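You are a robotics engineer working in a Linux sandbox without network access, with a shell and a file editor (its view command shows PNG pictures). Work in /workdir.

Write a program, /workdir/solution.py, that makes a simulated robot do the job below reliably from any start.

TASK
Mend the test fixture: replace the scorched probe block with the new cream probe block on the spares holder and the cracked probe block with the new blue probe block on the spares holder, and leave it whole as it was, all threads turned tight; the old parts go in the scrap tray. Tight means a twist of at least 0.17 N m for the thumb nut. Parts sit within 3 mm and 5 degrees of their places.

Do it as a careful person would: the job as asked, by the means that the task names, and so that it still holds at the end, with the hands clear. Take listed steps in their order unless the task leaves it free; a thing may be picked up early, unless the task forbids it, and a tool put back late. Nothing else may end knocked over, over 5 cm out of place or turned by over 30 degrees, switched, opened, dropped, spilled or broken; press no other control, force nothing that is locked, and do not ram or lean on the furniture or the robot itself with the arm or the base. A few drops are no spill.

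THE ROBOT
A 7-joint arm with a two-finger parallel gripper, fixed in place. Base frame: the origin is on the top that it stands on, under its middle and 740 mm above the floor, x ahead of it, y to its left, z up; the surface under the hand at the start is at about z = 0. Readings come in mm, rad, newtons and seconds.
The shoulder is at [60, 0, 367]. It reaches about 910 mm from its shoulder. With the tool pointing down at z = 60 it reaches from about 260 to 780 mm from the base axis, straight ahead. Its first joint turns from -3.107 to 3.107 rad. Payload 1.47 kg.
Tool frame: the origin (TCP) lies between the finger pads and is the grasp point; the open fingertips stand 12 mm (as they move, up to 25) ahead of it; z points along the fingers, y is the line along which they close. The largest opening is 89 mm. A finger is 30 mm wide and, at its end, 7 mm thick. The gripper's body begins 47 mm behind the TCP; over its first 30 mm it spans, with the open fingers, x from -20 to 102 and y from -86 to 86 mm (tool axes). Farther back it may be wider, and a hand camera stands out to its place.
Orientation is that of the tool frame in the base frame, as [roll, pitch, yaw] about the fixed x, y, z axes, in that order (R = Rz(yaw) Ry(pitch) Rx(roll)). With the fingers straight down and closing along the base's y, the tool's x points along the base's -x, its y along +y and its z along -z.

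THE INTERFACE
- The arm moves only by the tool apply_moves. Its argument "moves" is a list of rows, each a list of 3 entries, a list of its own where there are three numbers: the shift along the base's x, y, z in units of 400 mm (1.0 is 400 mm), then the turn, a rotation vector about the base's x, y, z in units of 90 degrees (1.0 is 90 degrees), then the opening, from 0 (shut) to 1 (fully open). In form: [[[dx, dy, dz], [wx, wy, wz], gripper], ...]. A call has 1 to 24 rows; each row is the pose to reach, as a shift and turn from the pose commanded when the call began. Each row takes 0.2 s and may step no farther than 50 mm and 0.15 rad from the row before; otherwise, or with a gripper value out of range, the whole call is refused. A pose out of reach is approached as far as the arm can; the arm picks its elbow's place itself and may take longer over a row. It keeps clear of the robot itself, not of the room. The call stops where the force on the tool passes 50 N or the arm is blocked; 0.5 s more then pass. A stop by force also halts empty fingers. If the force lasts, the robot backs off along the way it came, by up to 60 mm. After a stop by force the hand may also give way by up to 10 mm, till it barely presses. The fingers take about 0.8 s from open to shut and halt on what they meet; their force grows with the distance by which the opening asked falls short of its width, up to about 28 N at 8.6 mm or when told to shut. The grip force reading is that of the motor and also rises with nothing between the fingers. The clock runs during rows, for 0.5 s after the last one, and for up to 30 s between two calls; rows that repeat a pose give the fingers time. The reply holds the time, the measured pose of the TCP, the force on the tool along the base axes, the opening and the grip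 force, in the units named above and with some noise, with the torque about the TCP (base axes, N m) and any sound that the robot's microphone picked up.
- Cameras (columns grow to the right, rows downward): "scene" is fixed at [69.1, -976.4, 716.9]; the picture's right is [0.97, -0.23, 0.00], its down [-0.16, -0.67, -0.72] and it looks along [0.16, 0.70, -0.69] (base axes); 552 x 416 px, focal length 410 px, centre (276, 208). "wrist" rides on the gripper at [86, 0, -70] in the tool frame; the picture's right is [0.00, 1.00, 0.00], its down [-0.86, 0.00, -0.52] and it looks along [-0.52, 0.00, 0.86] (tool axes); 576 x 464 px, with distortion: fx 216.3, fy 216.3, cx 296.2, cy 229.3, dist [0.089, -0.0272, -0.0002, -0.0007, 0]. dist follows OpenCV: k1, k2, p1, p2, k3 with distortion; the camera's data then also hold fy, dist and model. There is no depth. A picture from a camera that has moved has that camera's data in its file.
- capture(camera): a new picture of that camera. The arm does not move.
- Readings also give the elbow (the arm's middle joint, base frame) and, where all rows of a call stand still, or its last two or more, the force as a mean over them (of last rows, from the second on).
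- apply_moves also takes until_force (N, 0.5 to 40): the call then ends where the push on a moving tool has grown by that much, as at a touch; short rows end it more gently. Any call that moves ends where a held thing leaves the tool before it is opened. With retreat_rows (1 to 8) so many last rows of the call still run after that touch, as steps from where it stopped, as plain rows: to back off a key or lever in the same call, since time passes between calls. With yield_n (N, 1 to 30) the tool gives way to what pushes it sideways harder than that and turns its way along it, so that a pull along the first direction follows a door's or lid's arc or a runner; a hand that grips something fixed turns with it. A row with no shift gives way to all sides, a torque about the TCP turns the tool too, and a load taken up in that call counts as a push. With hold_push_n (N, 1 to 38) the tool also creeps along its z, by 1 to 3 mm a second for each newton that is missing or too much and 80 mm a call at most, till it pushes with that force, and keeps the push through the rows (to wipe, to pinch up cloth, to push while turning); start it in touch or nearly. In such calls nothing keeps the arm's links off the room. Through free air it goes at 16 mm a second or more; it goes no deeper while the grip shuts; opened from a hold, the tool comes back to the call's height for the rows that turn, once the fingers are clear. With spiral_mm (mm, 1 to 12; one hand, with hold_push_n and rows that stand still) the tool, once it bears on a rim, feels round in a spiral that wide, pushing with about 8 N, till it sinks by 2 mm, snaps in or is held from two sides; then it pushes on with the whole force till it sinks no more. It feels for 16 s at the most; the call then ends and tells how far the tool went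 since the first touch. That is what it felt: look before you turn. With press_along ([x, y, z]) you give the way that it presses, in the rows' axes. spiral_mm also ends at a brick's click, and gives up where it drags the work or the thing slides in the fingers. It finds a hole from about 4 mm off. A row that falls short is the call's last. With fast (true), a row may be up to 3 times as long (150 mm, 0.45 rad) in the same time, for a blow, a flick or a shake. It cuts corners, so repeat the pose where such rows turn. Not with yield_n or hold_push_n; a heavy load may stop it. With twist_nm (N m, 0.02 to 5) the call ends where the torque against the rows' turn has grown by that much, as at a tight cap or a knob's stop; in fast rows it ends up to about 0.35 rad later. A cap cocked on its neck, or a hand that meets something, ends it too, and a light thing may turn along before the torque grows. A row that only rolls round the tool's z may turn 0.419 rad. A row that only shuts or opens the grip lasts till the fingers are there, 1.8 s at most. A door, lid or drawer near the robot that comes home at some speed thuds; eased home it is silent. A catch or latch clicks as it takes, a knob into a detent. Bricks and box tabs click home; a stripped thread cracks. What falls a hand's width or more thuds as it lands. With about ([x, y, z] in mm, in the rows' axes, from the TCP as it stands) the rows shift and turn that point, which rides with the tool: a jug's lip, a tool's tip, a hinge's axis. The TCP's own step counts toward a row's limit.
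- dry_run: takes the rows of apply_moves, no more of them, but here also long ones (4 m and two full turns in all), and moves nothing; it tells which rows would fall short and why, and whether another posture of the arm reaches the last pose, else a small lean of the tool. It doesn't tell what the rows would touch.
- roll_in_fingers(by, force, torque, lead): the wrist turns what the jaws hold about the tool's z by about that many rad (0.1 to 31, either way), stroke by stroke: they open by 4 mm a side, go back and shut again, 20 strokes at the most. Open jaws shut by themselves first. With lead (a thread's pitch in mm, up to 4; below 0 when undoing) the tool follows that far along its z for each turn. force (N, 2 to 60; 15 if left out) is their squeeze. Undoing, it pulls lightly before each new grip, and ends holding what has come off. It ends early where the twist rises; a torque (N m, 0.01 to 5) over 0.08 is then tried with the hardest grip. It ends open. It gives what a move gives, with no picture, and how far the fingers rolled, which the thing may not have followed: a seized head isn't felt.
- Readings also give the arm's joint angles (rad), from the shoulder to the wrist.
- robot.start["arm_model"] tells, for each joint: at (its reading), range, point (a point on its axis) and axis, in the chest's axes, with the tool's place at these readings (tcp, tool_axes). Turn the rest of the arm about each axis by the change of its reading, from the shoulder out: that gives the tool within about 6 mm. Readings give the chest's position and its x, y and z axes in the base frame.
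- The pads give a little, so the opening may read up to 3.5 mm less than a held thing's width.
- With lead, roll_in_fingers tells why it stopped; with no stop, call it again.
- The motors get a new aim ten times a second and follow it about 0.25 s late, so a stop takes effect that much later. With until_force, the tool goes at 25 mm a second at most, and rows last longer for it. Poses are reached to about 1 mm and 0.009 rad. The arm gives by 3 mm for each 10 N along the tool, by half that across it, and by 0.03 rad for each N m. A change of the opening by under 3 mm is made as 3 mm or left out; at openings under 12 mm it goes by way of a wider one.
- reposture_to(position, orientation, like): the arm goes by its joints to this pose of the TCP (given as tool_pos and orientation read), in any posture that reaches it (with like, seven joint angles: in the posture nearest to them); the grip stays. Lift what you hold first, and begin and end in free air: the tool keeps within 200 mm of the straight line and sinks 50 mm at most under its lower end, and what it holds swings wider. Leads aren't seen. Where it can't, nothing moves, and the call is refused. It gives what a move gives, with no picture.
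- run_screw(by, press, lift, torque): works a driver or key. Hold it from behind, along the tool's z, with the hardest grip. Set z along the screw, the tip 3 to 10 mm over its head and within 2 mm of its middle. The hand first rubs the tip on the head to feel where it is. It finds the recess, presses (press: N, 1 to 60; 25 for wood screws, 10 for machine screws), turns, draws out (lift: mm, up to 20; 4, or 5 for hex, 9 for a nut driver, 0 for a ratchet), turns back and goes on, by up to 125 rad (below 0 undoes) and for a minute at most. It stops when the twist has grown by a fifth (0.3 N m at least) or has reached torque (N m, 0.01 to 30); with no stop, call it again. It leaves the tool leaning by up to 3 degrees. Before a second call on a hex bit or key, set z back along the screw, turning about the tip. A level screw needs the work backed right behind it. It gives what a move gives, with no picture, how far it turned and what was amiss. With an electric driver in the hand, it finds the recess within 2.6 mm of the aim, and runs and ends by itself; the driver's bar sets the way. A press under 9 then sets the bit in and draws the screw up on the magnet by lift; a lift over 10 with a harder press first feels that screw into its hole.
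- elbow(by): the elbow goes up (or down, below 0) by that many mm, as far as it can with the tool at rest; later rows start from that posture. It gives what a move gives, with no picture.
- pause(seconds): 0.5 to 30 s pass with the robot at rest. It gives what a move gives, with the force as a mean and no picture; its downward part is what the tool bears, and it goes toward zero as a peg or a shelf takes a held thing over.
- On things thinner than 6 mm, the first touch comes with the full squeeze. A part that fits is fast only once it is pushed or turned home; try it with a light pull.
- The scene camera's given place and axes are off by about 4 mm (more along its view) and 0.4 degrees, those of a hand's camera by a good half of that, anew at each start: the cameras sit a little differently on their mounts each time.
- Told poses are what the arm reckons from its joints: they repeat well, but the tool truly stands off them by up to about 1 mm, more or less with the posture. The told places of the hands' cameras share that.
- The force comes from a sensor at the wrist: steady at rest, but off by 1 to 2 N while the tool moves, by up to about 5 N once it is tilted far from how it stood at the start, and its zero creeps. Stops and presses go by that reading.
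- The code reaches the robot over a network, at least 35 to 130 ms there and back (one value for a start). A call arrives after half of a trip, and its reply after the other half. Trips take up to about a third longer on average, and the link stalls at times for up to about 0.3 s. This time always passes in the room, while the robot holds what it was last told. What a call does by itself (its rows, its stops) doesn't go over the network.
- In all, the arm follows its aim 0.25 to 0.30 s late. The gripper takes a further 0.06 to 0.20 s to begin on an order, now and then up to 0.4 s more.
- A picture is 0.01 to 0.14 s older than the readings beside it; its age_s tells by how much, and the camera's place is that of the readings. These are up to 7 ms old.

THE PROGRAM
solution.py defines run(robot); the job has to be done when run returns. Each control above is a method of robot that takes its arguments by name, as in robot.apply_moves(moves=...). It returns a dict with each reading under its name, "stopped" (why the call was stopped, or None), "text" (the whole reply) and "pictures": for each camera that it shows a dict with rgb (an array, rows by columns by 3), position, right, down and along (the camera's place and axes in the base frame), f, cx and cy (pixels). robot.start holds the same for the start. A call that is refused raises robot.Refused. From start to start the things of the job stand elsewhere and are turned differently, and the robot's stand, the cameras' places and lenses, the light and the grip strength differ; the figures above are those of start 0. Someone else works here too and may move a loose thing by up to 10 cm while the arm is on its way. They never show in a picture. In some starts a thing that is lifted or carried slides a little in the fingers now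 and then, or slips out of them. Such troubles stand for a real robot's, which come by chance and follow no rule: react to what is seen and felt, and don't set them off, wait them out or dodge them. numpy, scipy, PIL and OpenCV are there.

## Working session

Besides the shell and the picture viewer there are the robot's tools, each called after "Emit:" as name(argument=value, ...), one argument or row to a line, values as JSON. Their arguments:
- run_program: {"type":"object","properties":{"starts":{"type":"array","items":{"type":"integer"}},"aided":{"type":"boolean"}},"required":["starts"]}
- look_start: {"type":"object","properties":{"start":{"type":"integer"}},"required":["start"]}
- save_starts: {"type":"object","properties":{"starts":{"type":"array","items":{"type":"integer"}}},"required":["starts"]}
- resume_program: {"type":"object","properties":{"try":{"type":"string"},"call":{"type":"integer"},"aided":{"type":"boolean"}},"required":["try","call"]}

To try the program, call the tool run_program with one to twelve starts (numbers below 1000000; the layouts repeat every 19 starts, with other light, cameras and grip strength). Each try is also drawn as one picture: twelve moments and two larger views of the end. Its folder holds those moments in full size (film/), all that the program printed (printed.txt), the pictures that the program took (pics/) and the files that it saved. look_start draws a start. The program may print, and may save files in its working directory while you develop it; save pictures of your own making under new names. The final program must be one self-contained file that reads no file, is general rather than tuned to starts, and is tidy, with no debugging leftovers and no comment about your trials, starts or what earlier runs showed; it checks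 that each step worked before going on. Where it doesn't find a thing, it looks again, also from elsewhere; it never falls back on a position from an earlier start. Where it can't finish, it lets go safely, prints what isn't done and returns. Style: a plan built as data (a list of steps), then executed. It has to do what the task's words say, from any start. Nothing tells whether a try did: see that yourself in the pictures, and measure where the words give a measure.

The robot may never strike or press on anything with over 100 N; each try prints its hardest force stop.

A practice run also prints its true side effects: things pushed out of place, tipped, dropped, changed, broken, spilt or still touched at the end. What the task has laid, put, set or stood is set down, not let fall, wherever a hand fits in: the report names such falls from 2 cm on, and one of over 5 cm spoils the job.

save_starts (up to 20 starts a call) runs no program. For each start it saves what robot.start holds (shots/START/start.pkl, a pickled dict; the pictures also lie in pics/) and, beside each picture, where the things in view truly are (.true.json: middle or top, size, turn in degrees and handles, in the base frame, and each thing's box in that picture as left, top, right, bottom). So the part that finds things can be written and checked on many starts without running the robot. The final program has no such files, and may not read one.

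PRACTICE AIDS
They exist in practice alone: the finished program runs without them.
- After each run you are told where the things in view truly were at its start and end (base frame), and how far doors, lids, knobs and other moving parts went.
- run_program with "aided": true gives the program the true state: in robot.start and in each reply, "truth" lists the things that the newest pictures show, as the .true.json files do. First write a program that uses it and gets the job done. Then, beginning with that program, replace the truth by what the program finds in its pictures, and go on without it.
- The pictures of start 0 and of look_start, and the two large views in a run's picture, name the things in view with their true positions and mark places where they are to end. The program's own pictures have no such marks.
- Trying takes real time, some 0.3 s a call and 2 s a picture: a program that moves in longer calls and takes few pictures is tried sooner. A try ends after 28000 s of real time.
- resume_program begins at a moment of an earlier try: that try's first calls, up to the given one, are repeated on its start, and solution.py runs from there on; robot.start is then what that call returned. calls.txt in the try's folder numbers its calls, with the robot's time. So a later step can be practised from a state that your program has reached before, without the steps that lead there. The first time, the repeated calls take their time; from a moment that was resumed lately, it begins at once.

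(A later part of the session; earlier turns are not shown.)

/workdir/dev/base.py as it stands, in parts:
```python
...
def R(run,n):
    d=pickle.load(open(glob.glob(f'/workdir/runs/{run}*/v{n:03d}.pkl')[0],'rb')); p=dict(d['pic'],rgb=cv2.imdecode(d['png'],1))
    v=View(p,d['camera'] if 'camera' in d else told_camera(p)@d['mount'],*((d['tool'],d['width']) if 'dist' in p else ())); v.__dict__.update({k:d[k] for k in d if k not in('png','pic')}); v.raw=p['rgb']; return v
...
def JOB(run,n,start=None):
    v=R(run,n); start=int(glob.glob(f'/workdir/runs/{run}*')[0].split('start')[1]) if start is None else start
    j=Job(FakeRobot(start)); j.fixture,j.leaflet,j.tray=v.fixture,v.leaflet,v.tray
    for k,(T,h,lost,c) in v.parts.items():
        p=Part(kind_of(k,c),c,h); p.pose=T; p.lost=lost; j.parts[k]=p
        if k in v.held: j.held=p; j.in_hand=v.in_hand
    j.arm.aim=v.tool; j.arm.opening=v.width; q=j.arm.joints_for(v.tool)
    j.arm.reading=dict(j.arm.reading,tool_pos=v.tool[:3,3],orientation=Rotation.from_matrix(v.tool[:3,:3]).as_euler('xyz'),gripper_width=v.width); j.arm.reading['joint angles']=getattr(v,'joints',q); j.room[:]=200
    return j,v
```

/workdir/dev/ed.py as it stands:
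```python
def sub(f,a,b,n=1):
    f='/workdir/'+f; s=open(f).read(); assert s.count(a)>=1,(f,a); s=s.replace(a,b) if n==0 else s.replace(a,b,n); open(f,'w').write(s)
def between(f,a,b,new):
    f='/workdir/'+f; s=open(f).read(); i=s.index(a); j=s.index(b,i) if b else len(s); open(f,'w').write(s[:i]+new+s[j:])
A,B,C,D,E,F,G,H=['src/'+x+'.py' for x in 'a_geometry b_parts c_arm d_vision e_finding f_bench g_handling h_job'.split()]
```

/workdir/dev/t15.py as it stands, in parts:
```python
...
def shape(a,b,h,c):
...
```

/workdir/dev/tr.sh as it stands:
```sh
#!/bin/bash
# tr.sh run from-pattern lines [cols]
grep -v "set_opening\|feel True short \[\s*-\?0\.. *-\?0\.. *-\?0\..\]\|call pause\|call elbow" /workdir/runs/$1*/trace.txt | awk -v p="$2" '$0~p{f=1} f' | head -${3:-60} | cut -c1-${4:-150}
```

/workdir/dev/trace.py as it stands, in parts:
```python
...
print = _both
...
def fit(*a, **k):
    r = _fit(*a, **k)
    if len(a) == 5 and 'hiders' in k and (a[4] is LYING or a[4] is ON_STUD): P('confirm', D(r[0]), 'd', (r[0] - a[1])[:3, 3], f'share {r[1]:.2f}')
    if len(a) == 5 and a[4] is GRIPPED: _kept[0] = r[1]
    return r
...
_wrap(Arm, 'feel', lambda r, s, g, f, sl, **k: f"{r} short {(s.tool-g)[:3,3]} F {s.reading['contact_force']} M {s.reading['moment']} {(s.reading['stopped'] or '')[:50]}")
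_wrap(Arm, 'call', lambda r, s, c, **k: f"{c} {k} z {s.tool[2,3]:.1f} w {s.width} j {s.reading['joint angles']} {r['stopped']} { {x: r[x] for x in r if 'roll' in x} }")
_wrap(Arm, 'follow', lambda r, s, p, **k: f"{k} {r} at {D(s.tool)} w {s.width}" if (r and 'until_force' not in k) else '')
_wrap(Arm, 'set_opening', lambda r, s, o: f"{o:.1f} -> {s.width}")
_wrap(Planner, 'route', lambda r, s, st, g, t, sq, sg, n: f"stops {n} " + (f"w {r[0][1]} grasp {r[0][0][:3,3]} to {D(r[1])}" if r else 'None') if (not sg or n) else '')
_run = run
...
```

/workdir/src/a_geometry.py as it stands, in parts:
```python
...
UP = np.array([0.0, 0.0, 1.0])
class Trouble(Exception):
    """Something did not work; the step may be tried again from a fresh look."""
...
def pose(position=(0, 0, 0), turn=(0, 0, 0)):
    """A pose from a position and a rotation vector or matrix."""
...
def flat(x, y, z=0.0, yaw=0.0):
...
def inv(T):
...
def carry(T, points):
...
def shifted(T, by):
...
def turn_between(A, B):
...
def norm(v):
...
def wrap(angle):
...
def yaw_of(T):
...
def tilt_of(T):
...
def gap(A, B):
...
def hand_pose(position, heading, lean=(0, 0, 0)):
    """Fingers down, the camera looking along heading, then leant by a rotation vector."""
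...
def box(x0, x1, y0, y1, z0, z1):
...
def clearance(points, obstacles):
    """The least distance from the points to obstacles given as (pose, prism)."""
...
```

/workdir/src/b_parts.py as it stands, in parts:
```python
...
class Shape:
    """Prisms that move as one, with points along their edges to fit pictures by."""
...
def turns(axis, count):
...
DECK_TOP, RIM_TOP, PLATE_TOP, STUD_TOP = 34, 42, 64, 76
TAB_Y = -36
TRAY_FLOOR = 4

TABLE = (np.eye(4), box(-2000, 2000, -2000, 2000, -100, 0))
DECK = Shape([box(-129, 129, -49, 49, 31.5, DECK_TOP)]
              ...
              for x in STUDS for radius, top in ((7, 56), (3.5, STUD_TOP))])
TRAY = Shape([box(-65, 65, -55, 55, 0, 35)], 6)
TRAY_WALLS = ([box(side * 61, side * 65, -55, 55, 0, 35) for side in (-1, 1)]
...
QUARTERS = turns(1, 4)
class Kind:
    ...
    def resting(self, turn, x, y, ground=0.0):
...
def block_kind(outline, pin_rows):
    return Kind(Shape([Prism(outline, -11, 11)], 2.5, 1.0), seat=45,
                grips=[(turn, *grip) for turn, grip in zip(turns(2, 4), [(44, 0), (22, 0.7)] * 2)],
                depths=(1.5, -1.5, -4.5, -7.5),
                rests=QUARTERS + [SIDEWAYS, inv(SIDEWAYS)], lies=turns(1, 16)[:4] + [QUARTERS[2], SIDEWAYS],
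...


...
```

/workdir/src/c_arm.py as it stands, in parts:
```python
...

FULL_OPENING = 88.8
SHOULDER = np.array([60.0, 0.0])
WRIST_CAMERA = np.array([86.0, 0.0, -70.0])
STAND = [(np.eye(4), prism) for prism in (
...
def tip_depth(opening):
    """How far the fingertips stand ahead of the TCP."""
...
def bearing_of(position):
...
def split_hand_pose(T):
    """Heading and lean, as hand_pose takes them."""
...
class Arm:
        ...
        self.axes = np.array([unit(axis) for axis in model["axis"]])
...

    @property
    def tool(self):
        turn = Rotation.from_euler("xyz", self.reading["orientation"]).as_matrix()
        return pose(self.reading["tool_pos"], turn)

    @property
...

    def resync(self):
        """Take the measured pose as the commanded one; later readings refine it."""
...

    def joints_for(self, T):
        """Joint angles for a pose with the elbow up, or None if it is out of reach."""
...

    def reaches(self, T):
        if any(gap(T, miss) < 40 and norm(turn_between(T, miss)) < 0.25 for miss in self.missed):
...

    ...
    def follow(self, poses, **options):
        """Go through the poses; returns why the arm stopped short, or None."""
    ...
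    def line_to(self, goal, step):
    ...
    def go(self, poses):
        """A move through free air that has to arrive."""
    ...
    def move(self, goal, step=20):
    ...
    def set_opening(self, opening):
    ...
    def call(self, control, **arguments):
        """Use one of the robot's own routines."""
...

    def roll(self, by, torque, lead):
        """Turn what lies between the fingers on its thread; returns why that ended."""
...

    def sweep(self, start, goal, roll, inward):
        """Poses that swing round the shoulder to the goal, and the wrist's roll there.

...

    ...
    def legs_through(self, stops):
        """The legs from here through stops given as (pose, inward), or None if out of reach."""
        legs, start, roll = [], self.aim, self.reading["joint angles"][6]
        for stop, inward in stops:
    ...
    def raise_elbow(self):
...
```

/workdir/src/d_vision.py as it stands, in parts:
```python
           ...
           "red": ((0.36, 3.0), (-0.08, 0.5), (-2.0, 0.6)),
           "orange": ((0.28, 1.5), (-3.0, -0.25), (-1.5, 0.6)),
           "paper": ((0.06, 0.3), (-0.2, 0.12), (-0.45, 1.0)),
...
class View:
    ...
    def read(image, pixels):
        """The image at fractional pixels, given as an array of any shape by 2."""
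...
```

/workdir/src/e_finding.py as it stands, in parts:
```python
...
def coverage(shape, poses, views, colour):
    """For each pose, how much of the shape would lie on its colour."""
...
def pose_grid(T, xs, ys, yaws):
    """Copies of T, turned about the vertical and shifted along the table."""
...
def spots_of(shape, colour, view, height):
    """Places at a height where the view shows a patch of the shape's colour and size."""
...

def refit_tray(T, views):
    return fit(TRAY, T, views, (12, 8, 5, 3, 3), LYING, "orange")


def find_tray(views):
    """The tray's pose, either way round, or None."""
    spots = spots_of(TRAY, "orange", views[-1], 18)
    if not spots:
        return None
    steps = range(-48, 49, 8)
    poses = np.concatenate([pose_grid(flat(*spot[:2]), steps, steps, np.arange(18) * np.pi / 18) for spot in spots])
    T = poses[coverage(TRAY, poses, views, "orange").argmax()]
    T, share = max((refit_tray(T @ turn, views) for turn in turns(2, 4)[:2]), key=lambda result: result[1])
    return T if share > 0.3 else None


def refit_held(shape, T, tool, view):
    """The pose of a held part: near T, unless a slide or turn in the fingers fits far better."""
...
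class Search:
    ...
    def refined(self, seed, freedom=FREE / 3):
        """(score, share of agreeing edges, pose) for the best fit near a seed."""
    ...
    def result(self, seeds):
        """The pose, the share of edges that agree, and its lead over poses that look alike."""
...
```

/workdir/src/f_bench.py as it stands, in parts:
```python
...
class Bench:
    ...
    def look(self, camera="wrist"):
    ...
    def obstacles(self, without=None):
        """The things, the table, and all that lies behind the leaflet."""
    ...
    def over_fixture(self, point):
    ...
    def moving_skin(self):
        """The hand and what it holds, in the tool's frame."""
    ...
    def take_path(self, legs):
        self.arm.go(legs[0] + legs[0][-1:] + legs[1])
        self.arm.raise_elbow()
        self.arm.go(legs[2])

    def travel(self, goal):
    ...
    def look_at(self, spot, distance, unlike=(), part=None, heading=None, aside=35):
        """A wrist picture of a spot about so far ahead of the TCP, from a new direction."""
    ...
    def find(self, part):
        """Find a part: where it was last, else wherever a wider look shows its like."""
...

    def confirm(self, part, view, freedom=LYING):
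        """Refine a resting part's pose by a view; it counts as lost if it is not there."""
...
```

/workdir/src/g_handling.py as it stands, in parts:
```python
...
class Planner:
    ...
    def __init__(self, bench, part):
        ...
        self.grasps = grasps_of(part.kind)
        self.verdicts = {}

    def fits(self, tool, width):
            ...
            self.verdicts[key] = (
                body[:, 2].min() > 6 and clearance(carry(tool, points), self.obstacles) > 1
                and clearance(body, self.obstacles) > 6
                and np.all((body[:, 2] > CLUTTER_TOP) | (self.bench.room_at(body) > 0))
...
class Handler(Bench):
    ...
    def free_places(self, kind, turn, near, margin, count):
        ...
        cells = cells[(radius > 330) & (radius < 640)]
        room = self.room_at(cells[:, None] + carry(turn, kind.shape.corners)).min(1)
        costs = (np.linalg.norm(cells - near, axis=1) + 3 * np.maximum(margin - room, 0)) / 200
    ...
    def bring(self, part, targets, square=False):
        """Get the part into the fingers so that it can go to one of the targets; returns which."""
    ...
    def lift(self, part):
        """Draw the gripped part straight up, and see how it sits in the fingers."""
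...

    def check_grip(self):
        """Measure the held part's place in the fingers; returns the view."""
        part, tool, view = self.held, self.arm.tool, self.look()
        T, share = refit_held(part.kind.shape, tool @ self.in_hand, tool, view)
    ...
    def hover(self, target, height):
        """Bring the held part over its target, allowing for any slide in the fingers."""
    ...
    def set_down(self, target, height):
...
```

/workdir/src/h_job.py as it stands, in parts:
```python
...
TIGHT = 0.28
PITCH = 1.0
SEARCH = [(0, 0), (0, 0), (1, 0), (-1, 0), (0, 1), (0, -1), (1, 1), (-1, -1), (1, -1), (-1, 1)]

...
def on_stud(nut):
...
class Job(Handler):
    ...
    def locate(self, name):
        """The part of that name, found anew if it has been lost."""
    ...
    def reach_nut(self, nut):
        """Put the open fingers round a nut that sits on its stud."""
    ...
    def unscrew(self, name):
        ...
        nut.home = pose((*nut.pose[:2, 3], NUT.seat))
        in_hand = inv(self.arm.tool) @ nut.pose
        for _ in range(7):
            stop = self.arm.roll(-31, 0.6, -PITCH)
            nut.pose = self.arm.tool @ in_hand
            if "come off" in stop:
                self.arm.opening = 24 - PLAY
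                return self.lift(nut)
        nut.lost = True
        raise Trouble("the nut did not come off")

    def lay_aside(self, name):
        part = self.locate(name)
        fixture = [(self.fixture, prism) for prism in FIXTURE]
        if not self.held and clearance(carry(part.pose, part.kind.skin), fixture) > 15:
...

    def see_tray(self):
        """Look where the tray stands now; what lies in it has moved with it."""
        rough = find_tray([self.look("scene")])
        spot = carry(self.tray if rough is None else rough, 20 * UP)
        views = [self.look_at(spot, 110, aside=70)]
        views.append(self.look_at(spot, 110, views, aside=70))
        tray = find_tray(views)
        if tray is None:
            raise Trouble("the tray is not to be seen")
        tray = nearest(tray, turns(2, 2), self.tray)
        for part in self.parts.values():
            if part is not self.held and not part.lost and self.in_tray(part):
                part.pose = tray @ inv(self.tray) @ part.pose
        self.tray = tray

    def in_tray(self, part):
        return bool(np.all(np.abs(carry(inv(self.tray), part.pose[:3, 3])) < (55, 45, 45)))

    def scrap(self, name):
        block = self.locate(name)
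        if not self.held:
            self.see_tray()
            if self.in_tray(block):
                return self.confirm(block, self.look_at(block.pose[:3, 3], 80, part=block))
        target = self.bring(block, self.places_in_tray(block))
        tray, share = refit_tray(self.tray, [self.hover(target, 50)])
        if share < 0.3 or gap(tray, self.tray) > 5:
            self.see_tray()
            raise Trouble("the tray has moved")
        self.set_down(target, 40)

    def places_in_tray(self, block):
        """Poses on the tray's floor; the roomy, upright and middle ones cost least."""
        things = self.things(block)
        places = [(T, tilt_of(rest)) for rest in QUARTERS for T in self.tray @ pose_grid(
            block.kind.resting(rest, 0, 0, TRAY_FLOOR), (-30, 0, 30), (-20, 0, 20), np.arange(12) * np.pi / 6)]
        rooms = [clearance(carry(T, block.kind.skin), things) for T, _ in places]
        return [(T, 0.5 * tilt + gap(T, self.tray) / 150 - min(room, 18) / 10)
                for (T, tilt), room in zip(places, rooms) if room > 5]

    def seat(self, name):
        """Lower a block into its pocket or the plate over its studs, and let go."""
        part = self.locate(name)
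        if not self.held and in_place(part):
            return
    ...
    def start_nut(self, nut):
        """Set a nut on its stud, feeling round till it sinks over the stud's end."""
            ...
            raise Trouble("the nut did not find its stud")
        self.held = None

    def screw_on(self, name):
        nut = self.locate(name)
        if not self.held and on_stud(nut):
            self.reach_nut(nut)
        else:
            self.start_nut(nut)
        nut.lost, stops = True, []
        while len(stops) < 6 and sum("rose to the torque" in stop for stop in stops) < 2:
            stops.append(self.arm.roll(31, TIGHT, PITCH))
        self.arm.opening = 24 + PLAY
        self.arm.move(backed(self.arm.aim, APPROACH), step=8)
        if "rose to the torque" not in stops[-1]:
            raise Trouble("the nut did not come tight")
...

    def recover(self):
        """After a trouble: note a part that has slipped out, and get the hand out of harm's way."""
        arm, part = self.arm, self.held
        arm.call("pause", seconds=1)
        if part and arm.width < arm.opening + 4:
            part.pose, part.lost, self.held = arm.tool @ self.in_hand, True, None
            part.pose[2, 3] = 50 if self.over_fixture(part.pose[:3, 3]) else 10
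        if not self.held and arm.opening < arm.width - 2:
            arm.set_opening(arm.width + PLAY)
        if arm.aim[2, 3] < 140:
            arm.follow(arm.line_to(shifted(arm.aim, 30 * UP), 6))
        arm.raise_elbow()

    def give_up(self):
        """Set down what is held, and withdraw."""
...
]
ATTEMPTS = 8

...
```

```bash
cd /workdir && dev/tr.sh 015_start1/ "Done: fit the new cream" 200 | grep -v "confirm.*share 0.[0-4]" | head -22; grep "feel" runs/015_start1/trace.txt | tail -12 | cut -c1-150;  python dev/show.py 015_start1/ 54 55 58 59 60 61 2>&1 | tail -1; dev/tr.sh 015_start3 "Done: lay the second" 16
```

```text
[610 p54] feel True short [0.1 0.5 3.1] F [-1.7, -2.1, 5.7] M [-0.02, 0.08, -0.05]  
[639 p59] feel True short [-0.  -0.  -0.8] F [0.4, -0.1, 0.7] M [0.02, 0.09, -0.01]  
[643 p59] feel True short [ 0.3 -0.2 -0.6] F [0.3, -0.2, -0.4] M [0.03, 0.05, -0.01]  
[657 p62] feel False short [ 0.3  1.  37.2] F [0.4, -0.1, 0.7] M [0.04, 0.06, -0.01] stopped in row 4: the force on the tool changed by 
[670 p64] feel False short [ 0.1  0.4 37.1] F [0.1, 0.1, 0.5] M [-0.02, -0.01, -0.02] stopped in row 4: the force on the tool changed by 
[684 p66] feel False short [ 0.4  1.1 37.2] F [0.6, -0.3, 1.3] M [0.03, 0.06, -0.01] stopped in row 3: the force on the tool changed by 
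[698 p68] feel False short [ 0.5  1.  37.2] F [0.1, -0.2, 1.6] M [-0.01, -0.01, -0.03] stopped in row 4: the force on the tool changed by 
[712 p70] feel False short [-0.2  0.8 37.3] F [0.2, -0.2, 1.0] M [0.04, 0.01, -0.02] stopped in row 4: the force on the tool changed by 
[726 p72] feel False short [-0.6  0.2 37.6] F [0.2, -0.2, 1.3] M [0.01, 0.0, -0.02] stopped in row 3: the force on the tool changed by 
[740 p74] feel False short [ 0.5  0.8 37.6] F [0.2, -0.5, 1.0] M [0.04, 0.02, -0.02] stopped in row 3: the force on the tool changed by 
[754 p76] feel False short [ 0.1  1.1 37.5] F [0.2, -0.4, 1.4] M [0.0, 0.01, -0.02] stopped in row 4: the force on the tool changed by 
[767 p78] feel False short [-0.2  1.  18.7] F [0.1, -0.1, 0.9] M [-0.02, 0.01, -0.01] stopped in row 3: the force on the tool changed by 
IndexError: list index out of range
[472 p29] Done: lay the second thumb nut aside
[472 p31] route stops 0 w 50 grasp [ 0.  -0.  21.1] to [  80.3 -144.5    4. ] yaw 0.0 tilt 0.0 
[477 p32] confirm [-0.2 -0.  60. ] yaw -0.1 tilt 0.0 d [-0.2 -0.   0. ] share 0.91
[484 p33] refit_held d [ 0.3 -0.  -0.1] [ 0.   0.1 -0. ] share 0.82 kept 0.82 at [-0.8  0.1 85.6] yaw -0.1 tilt 0.1 
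[484 p33] route stops 0 w 50 grasp [ 0.4  0.1 21.2] to [  80.3 -144.5    4. ] yaw 0.0 tilt 0.0 
[488 p34] refit_held d [ 0.1  0.  -0.1] [ 0. -0. -0.] share 0.86 kept 0.86 at [  80.5 -144.8   24.1] yaw -0.1 tilt 0.1 
[492 p34] feel False short [ 0.2  0.1 19.1] F [-0.2, 0.0, -2.1] M [-0.02, -0.02, -0.01] stopped in row 2: the force on the tool changed by 
[492 p34] Trouble (lay the guide plate aside): the part met something before it was down
[495 p36] route stops 0 w 50 grasp [ 0.3  0.1 21.1] to [ -39.8 -234.3    4. ] yaw 0.0 tilt 0.0 
[499 p37] refit_held d [ 0.  0. -0.] [ 0.  0. -0.] share 0.85 kept 0.85 at [ -39.8 -234.3   24. ] yaw 0.0 tilt 0.2 
[503 p37] feel True short [-0.3  0.1  4.5] F [0.1, -0.2, -2.4] M [-0.01, 0.03, 0.0] stopped in row 12: the force on the tool changed b 
[506 p38] confirm [ -40.3 -234.1    4. ] yaw 0.0 tilt 0.0 d [-0.5  0.2 -0. ] share 0.94
[506 p38] Done: lay the guide plate aside
[516 p40] Done: tell the damaged blocks from the sound ones
[516 p41] find_tray [269.5  -1.7   0. ] yaw 0.7 tilt 0.0 
[525 p43] find_tray [272.   0.   0.] yaw -0.1 tilt 0.0 grep: /workdir/runs/015_start1/*/trace.txt: No such file or directory
```

```bash
cd /workdir && sed -i 's#/workdir/runs/$1\*/trace.txt#/workdir/runs/$1/trace.txt#' dev/tr.sh && sed -i "s#runs/{run}\*/v#runs/{run}/v#; s#runs/{run}\*')#runs/{run}')#" dev/base.py && sed -i "s/if len(a) == 5 and 'hiders' in k and (a\[4\] is LYING or a\[4\] is ON_STUD):/if len(a) == 5 and 'hiders' in k and a[3] == (5, 4, 3, 2, 1.5):/" dev/trace.py; dev/tr.sh 015_start1 "Done: fit the new cream" 14; python dev/show.py 015_start1 57 58 61 62 77 78
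```

```text
[614 p55] Done: fit the new cream block
[614 p56] find_tray [270.2  -1.4  -0. ] yaw 3.5 tilt 0.0 
[624 p58] find_tray [272.    0.5  -0. ] yaw 0.4 tilt 0.0 
[624 p58] route stops 0 w 22 grasp [ 0.   7.7 28.8] to [242.2 -19.7  15. ] yaw 90.4 tilt 0.0 (3.4s)
[635 p59] confirm [20.2 -0.6 45. ] yaw 0.1 tilt 0.0 d [0.6 0.2 0. ] share 0.90
[643 p60] refit_held d [-0.1  0.  -0.1] [-0. -0.  0.] share 0.85 kept 0.85 at [19.9 -0.8 71.1] yaw 0.2 tilt 0.0 
[643 p60] route stops 0 w 22 grasp [ 0.1  7.6 28. ] to [242.2 -19.7  15. ] yaw 90.4 tilt 0.0 
[649 p61] refit_held d [ 0. -0. -0.] [ 0.  -0.1 -0. ] share 0.84 kept 0.84 at [242.2 -19.7  64.9] yaw 90.3 tilt 0.0 
[650 p61] refit_tray [269.9   0.3  -0. ] yaw -0.0 tilt 0.0 share 0.67 n1 
[652 p62] refit_held d [ 0.  0. -0.] [ 0. -0.  0.] share 0.87 kept 0.87 at [242.3 -20.1  55. ] yaw 90.3 tilt 0.0 
[657 p62] feel False short [ 0.3  1.  37.2] F [0.4, -0.1, 0.7] M [0.04, 0.06, -0.01] stopped in row 4: the force on the tool changed by 
[657 p62] Trouble (put the cracked block in the scrap tray): the part met something before it was down
[660 p62] route stops 0 w 22 grasp [ 0.1  7.7 27.9] to [242.2 -19.7  15. ] yaw 90.4 tilt 0.0 
[663 p63] refit_held d [ 0. -0. -0.] [ 0. -0. -0.] share 0.86 kept 0.86 at [241.9 -19.4  64.7] yaw 90.4 tilt 0.3 
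```

View /workdir/pics/a.png

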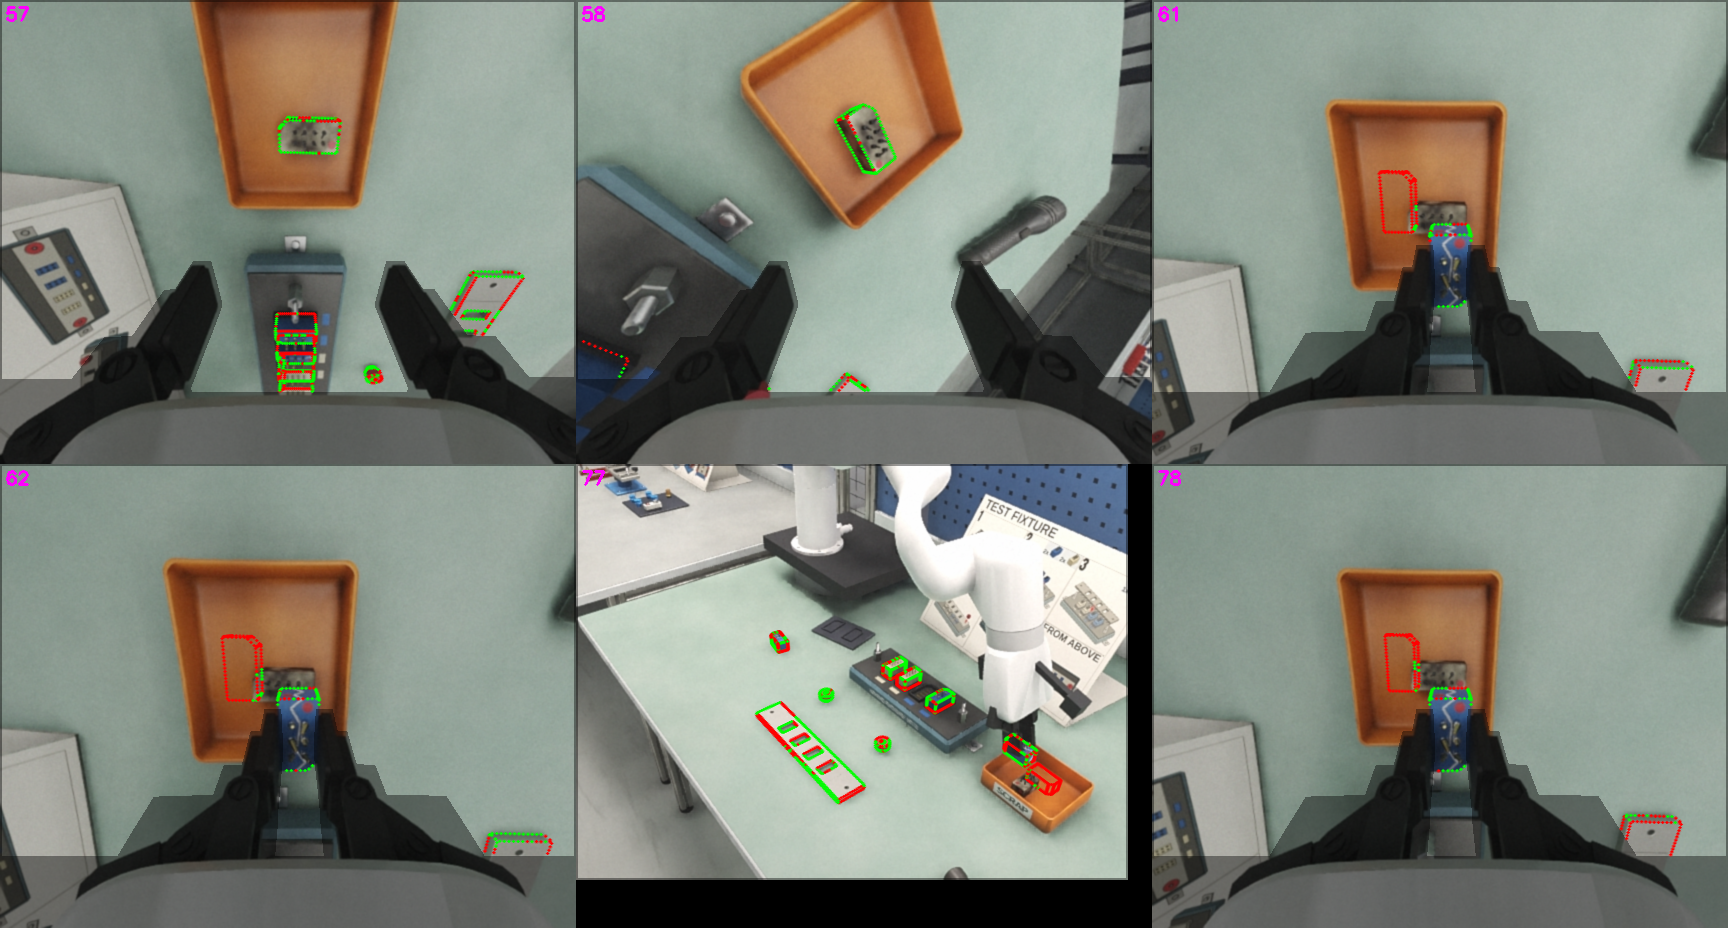

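```bash
cd /workdir && python - <<'E'
exec(open('/workdir/dev/ed.py').read())
# arm
between(C,'    def joints_for','    def reaches','''    def chain(self, q):
        """The tool's pose and the joints' axes and pivots at the given joint angles."""
        link, axes, pivots = np.eye(4), [], []
        for axis, pivot, angle in zip(self.axes, self.pivots, q - self.rest):
            axes.append(link[:3, :3] @ axis)
            pivots.append(carry(link, pivot))
            link = link @ pose(pivot, axis * angle) @ pose(-pivot)
        return link @ self.rest_pose, np.array(axes), np.array(pivots)

    def joints_for(self, T):
        """Joint angles for a pose with the elbow up, or None if it is out of reach."""
        bearing = bearing_of(T[:3, 3])
        q = np.array([bearing, 0.3, 0, 2.1, 0, 0.8, wrap(bearing - split_hand_pose(T)[0] - np.pi)])
        free = [0, 1, 3, 4, 5, 6]
        for _ in range(30):
            tool, axes, pivots = self.chain(q)
            error = np.r_[T[:3, 3] - tool[:3, 3], 200 * turn_between(tool, T)]
            if np.abs(error).max() < 1:
                q[6] = wrap(q[6])
                return q if q[3] > 0.7 else None
            J = np.c_[np.cross(axes, tool[:3, 3] - pivots), 200 * axes][free].T
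            step = np.linalg.solve(J.T @ J + 100 * np.eye(6), J.T @ error)
            q[free] += step / max(1, np.abs(step).max() / 0.4)
            q[:6] = np.clip(q[:6], self.limits[:6, 0] + 0.03, self.limits[:6, 1] - 0.03)
        return None

''')
sub(C,'''    def resync(self):''','''    @property
    def joints(self):
        return np.array(self.reading["joint angles"])

    def resync(self):''')
sub(C,'self.aim, self.reading["joint angles"][6]','self.aim, self.joints[6]')
between(C,'    def roll(','    def sweep','''    def stroke(self, place, sense, torque):
        """Wind the open hand back about the vertical through a place, then grip and turn.

        The stroke stays well inside the wrist's range. Returns why it ended early, if it did.
        """
        start = hand_pose(place, bearing_of(place) - np.pi + sense * STROKE / 2)
        legs = self.legs_through([(start, 0)])
        if legs is None:
            raise Trouble("the hand cannot wind back")
        self.go(legs[0])
        self.call("roll_in_fingers", by=sense * STROKE, force=20, torque=torque, lead=sense * PITCH)
        self.opening = self.width
        return self.reading["stopped"] or ""

''')
sub(C,'''FULL_OPENING = 88.8
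''','''FULL_OPENING = 88.8
STROKE = 4.0
''')
sub(H,'PITCH = 1.0\n','')
sub(B,'TRAY_FLOOR = 4\n','TRAY_FLOOR = 4\nPITCH = 1.0\n')
sub(B,'TRAY = Shape([box(-65, 65, -55, 55, 0, 35)], 6)','TRAY = Shape([box(-64, 64, -54, 54, 0, 35)], 6, 1.0)')
sub(B,'depths=(1.5, -1.5, -4.5, -7.5)','depths=(1, -2, -4.5, -7)')
sub(D,'"orange": ((0.28, 1.5), (-3.0, -0.25), (-1.5, 0.6))','"orange": ((0.3, 1.5), (-3.0, -0.13), (-1.5, 0.6))')
between(E,'def refit_tray','def refit_held','''def refit_tray(T, views):
    return fit(TRAY, T, views, (24, 16, 10, 6, 4, 3), LYING, "orange")


def find_tray(views, spots=()):
    """The tray's pose, either way round, near an orange patch or one of the spots; or None."""
    spots = spots_of(TRAY, "orange", views[-1], 18) + list(spots)
    if not spots:
        return None
    steps, yaws = range(-48, 49, 8), np.arange(18) * np.pi / 18
    poses = np.concatenate([pose_grid(flat(*spot[:2]), steps, steps, yaws) for spot in spots])
    T = poses[coverage(TRAY, poses, views, "orange").argmax()]
    T, share = max((refit_tray(T @ turn, views) for turn in turns(2, 8)[:4]), key=lambda result: result[1])
    return T if share > 0.3 else None


''')
# bench
sub(F,'''        self.arm.raise_elbow()
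        self.arm.go(legs[2])
''','''        self.straighten_arm()
        self.arm.go(legs[2])

    def straighten_arm(self):
        """Untwist the upper arm where there is room for that; else only raise the elbow."""
        arm, here = self.arm, self.arm.aim
        for rise in (30, 90, 150) if abs(arm.joints[2]) > 0.5 else ():
            goal = shifted(here, rise * UP)
            joints = arm.joints_for(goal)
            if joints is None or abs(joints[6]) > 2.95:
                break
            swept = np.concatenate([carry(arm.chain(q)[0], self.moving_skin())
                                    for q in np.linspace(arm.joints, joints, 16)[1:]])
            if swept[:, 2].min() > CLUTTER_TOP and clearance(swept, self.obstacles()) > 20:
                arm.call("reposture_to", position=goal[:3, 3].tolist(), like=joints.tolist(),
                         orientation=Rotation.from_matrix(goal[:3, :3]).as_euler("xyz").tolist())
                return arm.move(here)
        arm.raise_elbow()
''')
# handling
sub(G,'''        self.verdicts = {}
''','''        self.margin = -1 if bench.held is part else 1
        self.verdicts = {}
''')
sub(G,'self.obstacles) > 1\n','self.obstacles) > self.margin\n')
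sub(G,'carry(turn, kind.shape.corners)).min(1)','carry(turn, kind.shape.probes)).min(1)')
sub(G,'''    def check_grip(self):
        """Measure the held part's place in the fingers; returns the view."""
''','''    def note_slip(self):
        """Whether the held part has slipped out; it then counts as lost below the hand."""
        part, arm = self.held, self.arm
        if not part or arm.width > arm.opening + 4:
            return False
        part.pose, part.lost, self.held = arm.tool @ self.in_hand, True, None
        part.pose[2, 3] = 50 if self.over_fixture(part.pose[:3, 3]) else 10
        return True

    def check_grip(self):
        """Measure the held part's place in the fingers; returns the view."""
        if self.note_slip():
            raise Trouble("the part slipped out")
''')
between(H,'    def recover','    def give_up','''    def recover(self):
        """After a trouble: get the hand out of harm's way, and note a part that has slipped out."""
        arm = self.arm
        arm.call("pause", seconds=1)
        if self.note_slip() or not self.held and arm.opening < arm.width - 2:
            arm.set_opening(arm.width + PLAY)
        if arm.aim[2, 3] < 140:
            arm.follow(arm.line_to(shifted(arm.aim, 30 * UP), 6))
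            arm.call("pause", seconds=1)
            self.note_slip()
        arm.raise_elbow()

''')
between(H,'        in_hand = inv(self.arm.tool) @ nut.pose','    def lay_aside','''        in_hand = inv(self.arm.tool) @ nut.pose
        for _ in range(20):
            stop = self.arm.stroke((*nut.home[:2, 3], self.arm.aim[2, 3]), -1, 0.6)
            nut.pose = self.arm.tool @ in_hand
            if "come off" in stop:
                self.arm.opening = 24 - PLAY
                return self.lift(nut)
            if "force" in stop:
                break
        nut.lost = True
        raise Trouble("the nut did not come off")

''')
between(H,'        self.held = None\n\n    def screw_on','        self.arm.opening = 24 + PLAY','''        self.held = None
        self.arm.set_opening(24 + PLAY)

    def screw_on(self, name):
        nut = self.locate(name)
        if not self.held and on_stud(nut):
            self.reach_nut(nut)
        else:
            self.start_nut(nut)
        nut.lost, stops = True, []
        lowest = PLATE_TOP + tip_depth(24) + 2
        while len(stops) < 20 and sum("rose to the torque" in stop for stop in stops) < 2:
            stops.append(self.arm.stroke((*nut.home[:2, 3], max(lowest, self.arm.aim[2, 3])), 1, TIGHT))
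''')
between(H,'    def see_tray','    def in_tray','''    def see_tray(self):
        """Look where the tray stands now, and what lies in it."""
        inside = [part for part in self.parts.values()
                  if part is not self.held and part.pose is not None and self.in_tray(part)]
        rough = find_tray([self.look("scene")])
        spot = carry(self.tray if rough is None else rough, 20 * UP)
        views = [self.look_at(spot, 130, aside=50)]
        views.append(self.look_at(spot, 130, views, aside=50))
        tray = find_tray(views, [spot])
        if tray is None:
            raise Trouble("the tray is not to be seen")
        self.tray = tray
        for part in inside:
            if part.lost or not any(self.stays(part, view) for view in views):
                part.pose = shifted(tray, 15 * UP)
                self.find(part)

''')
between(H,'    def scrap','    def seat','''    def scrap(self, name):
        block = self.locate(name)
        if not self.held:
            self.see_tray()
            if self.in_tray(block):
                return
        target = self.bring(block, self.places_in_tray(block))
        tray, share = refit_tray(self.tray, [self.hover(target, 50)])
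        if share < 0.3 or gap(tray, self.tray) > 5:
            self.see_tray()
            raise Trouble("the tray has moved")
        self.set_down(target, 40)

    def places_in_tray(self, block):
        """Poses on the tray's floor; those upright and square in one of its halves cost least."""
        things, places = self.things(block), []
        for rest, x, y, yaw in itertools.product(QUARTERS, (-40, -25, 0, 25, 40), (-20, 0, 20),
                                                 np.arange(12) * np.pi / 6):
            T = self.tray @ block.kind.resting(flat(0, 0, 0, yaw) @ rest, x, y, TRAY_FLOOR)
            room = clearance(carry(T, block.kind.shape.skin), things)
            if room > 5:
                off = norm([abs(x) - 25, y]) / 40 + 0.5 * abs(np.sin(yaw))
                places.append((T, 0.5 * tilt_of(rest) + off - min(room, 12) / 10))
        return places

''')
between(F,'    def confirm',None,'''    def stays(self, part, view, freedom=LYING):
        """Whether a view shows a resting part where it is thought to be; that pose is then refined."""
        T, share = fit(part.kind.shape, part.pose, [view], (5, 4, 3, 2, 1.5), freedom,
                       hiders=self.things(part))
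        if share < 0.45 or gap(T, part.pose) > 4:
            return False
        part.pose = T
        return True

    def confirm(self, part, view, freedom=LYING):
        if not self.stays(part, view, freedom):
            part.lost = True
            raise Trouble("the part is not where it was expected")


''')
sub(H,'ATTEMPTS = 8','ATTEMPTS = 12')
sub('dev/trace.py','''if (not sg or n) else \'\')''','''if (not sg or n) and (r or n != 1 and n != 2) else \'\')''')
sub('dev/trace.py','''{c} {k} z''','''{c} {k.get('by', '')} z''')
E
cat > dev/t16.py <<'E'
exec(open('/workdir/dev/base.py').read())
for run in ('015_start0','015_start1','015_start3','015_start18'):
    ns=[int(l.split()[1][1:-1]) for l in open(f'runs/{run}/trace.txt') if 'find_tray' in l]; out=[]
    for n in ns[1:]:
        v=R(run,n); vs=[v] if v.dist.any()==False else [R(run,n-1),v]; F=v.fixture
        T=find_tray(vs,[] if len(vs)==1 else [carry(F,(280,10,0))])
        out.append('None' if T is None else f"n{len(vs)} {(inv(F)@T)[:2,3].round(0)} {(np.degrees(yaw_of(inv(F)@T))+45)%180-45:.0f} {refit_tray(T,vs)[1]:.2f}")
    print(run,' | '.join(out))
E
python dev/t16.py
```

```text
015_start0 n1 [270.   1.] -0 0.80 | n2 [270.   0.] 0 0.62 | n1 [271.   1.] -0 0.64 | n2 [271.   1.] 0 0.53 | n1 [270.   1.] -0 0.81 | n2 [270.  -1.] -0 0.51 | n1 [270.   1.] -0 0.83 | n2 [271.   0.] -0 0.66 | n1 [270.   1.] -0 0.84 | n2 [269.   0.] -0 0.67 | n1 [270.   1.] -0 0.84 | n2 [271.   1.] -0 0.58 | n1 [271.   1.] -0 0.70 | n1 [271.   1.] -0 0.72 | n1 [271.   1.] -0 0.71 | n1 [271.   1.] -0 0.71
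015_start1 n1 [270.   1.] 1 0.66 | n2 [271.  -0.] -0 0.62 | n1 [270.   0.] 1 0.66 | n2 [270.   1.] -0 0.64
015_start3 n1 [270.   2.] -0 0.71 | n2 [270.  -1.] -0 0.65 | n1 [270.   2.] -0 0.70 | n2 [270.  -0.] -0 0.52 | n1 [271.   0.] 0 0.55 | n2 [269.  -2.] 1 0.52 | n1 [271.   0.] 1 0.65 | n2 [269.  -1.] 1 0.61 | n1 [270.   1.] 0 0.69 | n2 [269.  -1.] -0 0.47 | n1 [270.   0.] 0 0.70 | n2 [269.  -2.] -0 0.45 | n1 [270.   0.] 0 0.69 | n2 [269.  -2.] 1 0.55 | n1 [271.   0.] 1 0.61 | n2 [270.  -2.] 1 0.61 | n1 [271.   1.] 0 0.42 | n2 [270.  -2.] 1 0.59
015_start18 n1 [270.   1.] 0 0.75 | n2 [271.   2.] 0 0.56
```

```bash
cd /workdir; ls; ls runs | tail -30; wc -l src/*.py; cat dev/mk.sh; cat dev/ed.py; cat dev/base.py
```

```text
dev
pics
runs
shots
solution.py
src
start0
tab.py
002_start1
003_start0
004_start0
005_start0
006_start0
007_start0
008_start0
009_start0
010_start5
011_start1
011_start18
011_start2
011_start7
012_start10
012_start11
012_start15
012_start3
012_start4
012_start5
013_start0
014_start0
014_start3
015_start0
015_start1
015_start18
015_start3
016_start0
017_start0
  175 src/a_geometry.py
  104 src/b_parts.py
  229 src/c_arm.py
  221 src/d_vision.py
  167 src/e_finding.py
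  253 src/f_bench.py
  218 src/g_handling.py
  308 src/h_job.py
 1675 total
#!/bin/bash
cd /workdir; cat src/*.py > solution.py; for f in "$@"; do cat dev/$f.py >> solution.py; done; python -c "exec(open('solution.py').read().replace(\"open('trace.txt', 'w')\",'None'))" && wc -l solution.py
def sub(f,a,b,n=1):
    f='/workdir/'+f; s=open(f).read(); assert s.count(a)>=1,(f,a); s=s.replace(a,b) if n==0 else s.replace(a,b,n); open(f,'w').write(s)
def between(f,a,b,new):
    f='/workdir/'+f; s=open(f).read(); i=s.index(a); j=s.index(b,i) if b else len(s); open(f,'w').write(s[:i]+new+s[j:])
A,B,C,D,E,F,G,H=['src/'+x+'.py' for x in 'a_geometry b_parts c_arm d_vision e_finding f_bench g_handling h_job'.split()]
import glob,pickle,sys,time,json
for _f in sorted(glob.glob('/workdir/src/*.py')): exec(compile(open(_f).read(),_f,'exec'))
np.set_printoptions(suppress=True,linewidth=170,precision=2)
DS=sorted(glob.glob('/workdir/runs/01[12]_start*'))
def L(d,n): return pickle.load(open(f'{d}/{n}.pkl','rb'))
def V(r,mount=np.eye(4)):
    if 'dist' not in r['pic']: return View(r['pic'],told_camera(r['pic']))
    return View(r['pic'],told_camera(r['pic'])@mount,r['tool'],r['width'])
HAND_VIEW=[box(-30,30,-45,45,-60,-52)]
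def truthF(d):
    for n in ('fix1','fix0','over0'):
        for t in L(d,n)['truth']:
            if t['name']=='guide plate': return flat(*t['centre'][:2],0,np.radians(t['yaw']))
def draw(view,items,scale=2,reach=2,crop=None,hiders=()):
    im=cv2.resize((view.rgb*(0.6+0.4*view.open[...,None]))[...,::-1].clip(0,255).astype(np.uint8),None,fx=scale,fy=scale,interpolation=cv2.INTER_CUBIC)
    for sh,T in items:
        P,s,o,c=view.match(sh,T,reach,hiders=hiders)
        for uv,oo,cc in zip(view.project(P),o,c):
            cv2.circle(im,tuple(np.round(((uv+0.5)*scale-0.5)*16).astype(int)),16,(0,255,0) if cc>0.3 and abs(oo)<0.7 else (0,0,255),-1,cv2.LINE_AA,4)
    if crop is not None: im=im[crop[1]*scale:crop[3]*scale,crop[0]*scale:crop[2]*scale]
    return im
def grid(ims,cols,out):
    h=max(i.shape[0] for i in ims); w=max(i.shape[1] for i in ims); W=np.zeros((-(-len(ims)//cols)*h,cols*w,3),np.uint8)
    for k,i in enumerate(ims): W[k//cols*h:k//cols*h+i.shape[0],k%cols*w:k%cols*w+i.shape[1]]=i
    cv2.imwrite(out,W)
def classes(v):
    col=dict(mat=(0,120,0),cream=(0,255,255),blue=(255,80,0),red=(0,0,255),orange=(0,128,255),pale=(200,200,200))
    im=np.zeros(v.rgb.shape,np.float32)
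    for k in ('mat','pale','blue','red','orange','cream'): f=v.field(k)[...,None]; im=im*(1-f)+f*np.array(col[k])
    return im.astype(np.uint8)
def S(i,cam='scene'): return pickle.load(open(f'/workdir/shots/{i}/start.pkl','rb'))['pictures'][cam]
def ST(i): return json.load(open(f'/workdir/shots/{i}/pics/000_scene.true.json'))['things']

def OLD(f,mount=np.eye(4)):
    d=pickle.load(open(f,'rb')); a=d['arm']; p=list(d['pictures'].values())[0]
    T=pose(a['tool_pos'],Rotation.from_euler('xyz',a['orientation']).as_matrix())
    v=View(p,told_camera(p)@mount,T,a['gripper_width']); v.tool=T; return v
def calib(d):
    vs=[V(L(d,f'fix{k}')) for k in range(4)]
    return calibrate(closed_fixture(),truthF(d),vs)[:2]
def zoom(view,T,items,half=45,scale=3,hiders=()):
    c=np.round(view.project(T[:3,3])).astype(int); c=np.clip(c,half,np.array(view.rgb.shape[1::-1])-half)
    return draw(view,items,scale,crop=(c[0]-half,c[1]-half,c[0]+half,c[1]+half),hiders=hiders)
def R(run,n):
    d=pickle.load(open(glob.glob(f'/workdir/runs/{run}/v{n:03d}.pkl')[0],'rb')); p=dict(d['pic'],rgb=cv2.imdecode(d['png'],1))
    v=View(p,d['camera'] if 'camera' in d else told_camera(p)@d['mount'],*((d['tool'],d['width']) if 'dist' in p else ())); v.__dict__.update({k:d[k] for k in d if k not in('png','pic')}); v.raw=p['rgb']; return v
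def kind_of(name,colour): return NUT if colour=='red' else PLATE if colour=='pale' else BLOCKS['blue' if colour=='blue' else 'cream']
class FakeRobot:
    class Refused(Exception): pass
    def __init__(s,i): s.start=pickle.load(open(f'/workdir/shots/{i%19}/start.pkl','rb'))
def JOB(run,n,start=None):
    v=R(run,n); start=int(glob.glob(f'/workdir/runs/{run}')[0].split('start')[1]) if start is None else start
    j=Job(FakeRobot(start)); j.fixture,j.leaflet,j.tray=v.fixture,v.leaflet,v.tray
    for k,(T,h,lost,c) in v.parts.items():
        p=Part(kind_of(k,c),c,h); p.pose=T; p.lost=lost; j.parts[k]=p
        if k in v.held: j.held=p; j.in_hand=v.in_hand
    j.arm.aim=v.tool; j.arm.opening=v.width; q=j.arm.joints_for(v.tool)
    j.arm.reading=dict(j.arm.reading,tool_pos=v.tool[:3,3],orientation=Rotation.from_matrix(v.tool[:3,:3]).as_euler('xyz'),gripper_width=v.width); j.arm.reading['joint angles']=getattr(v,'joints',q); j.room[:]=200
    return j,v
```

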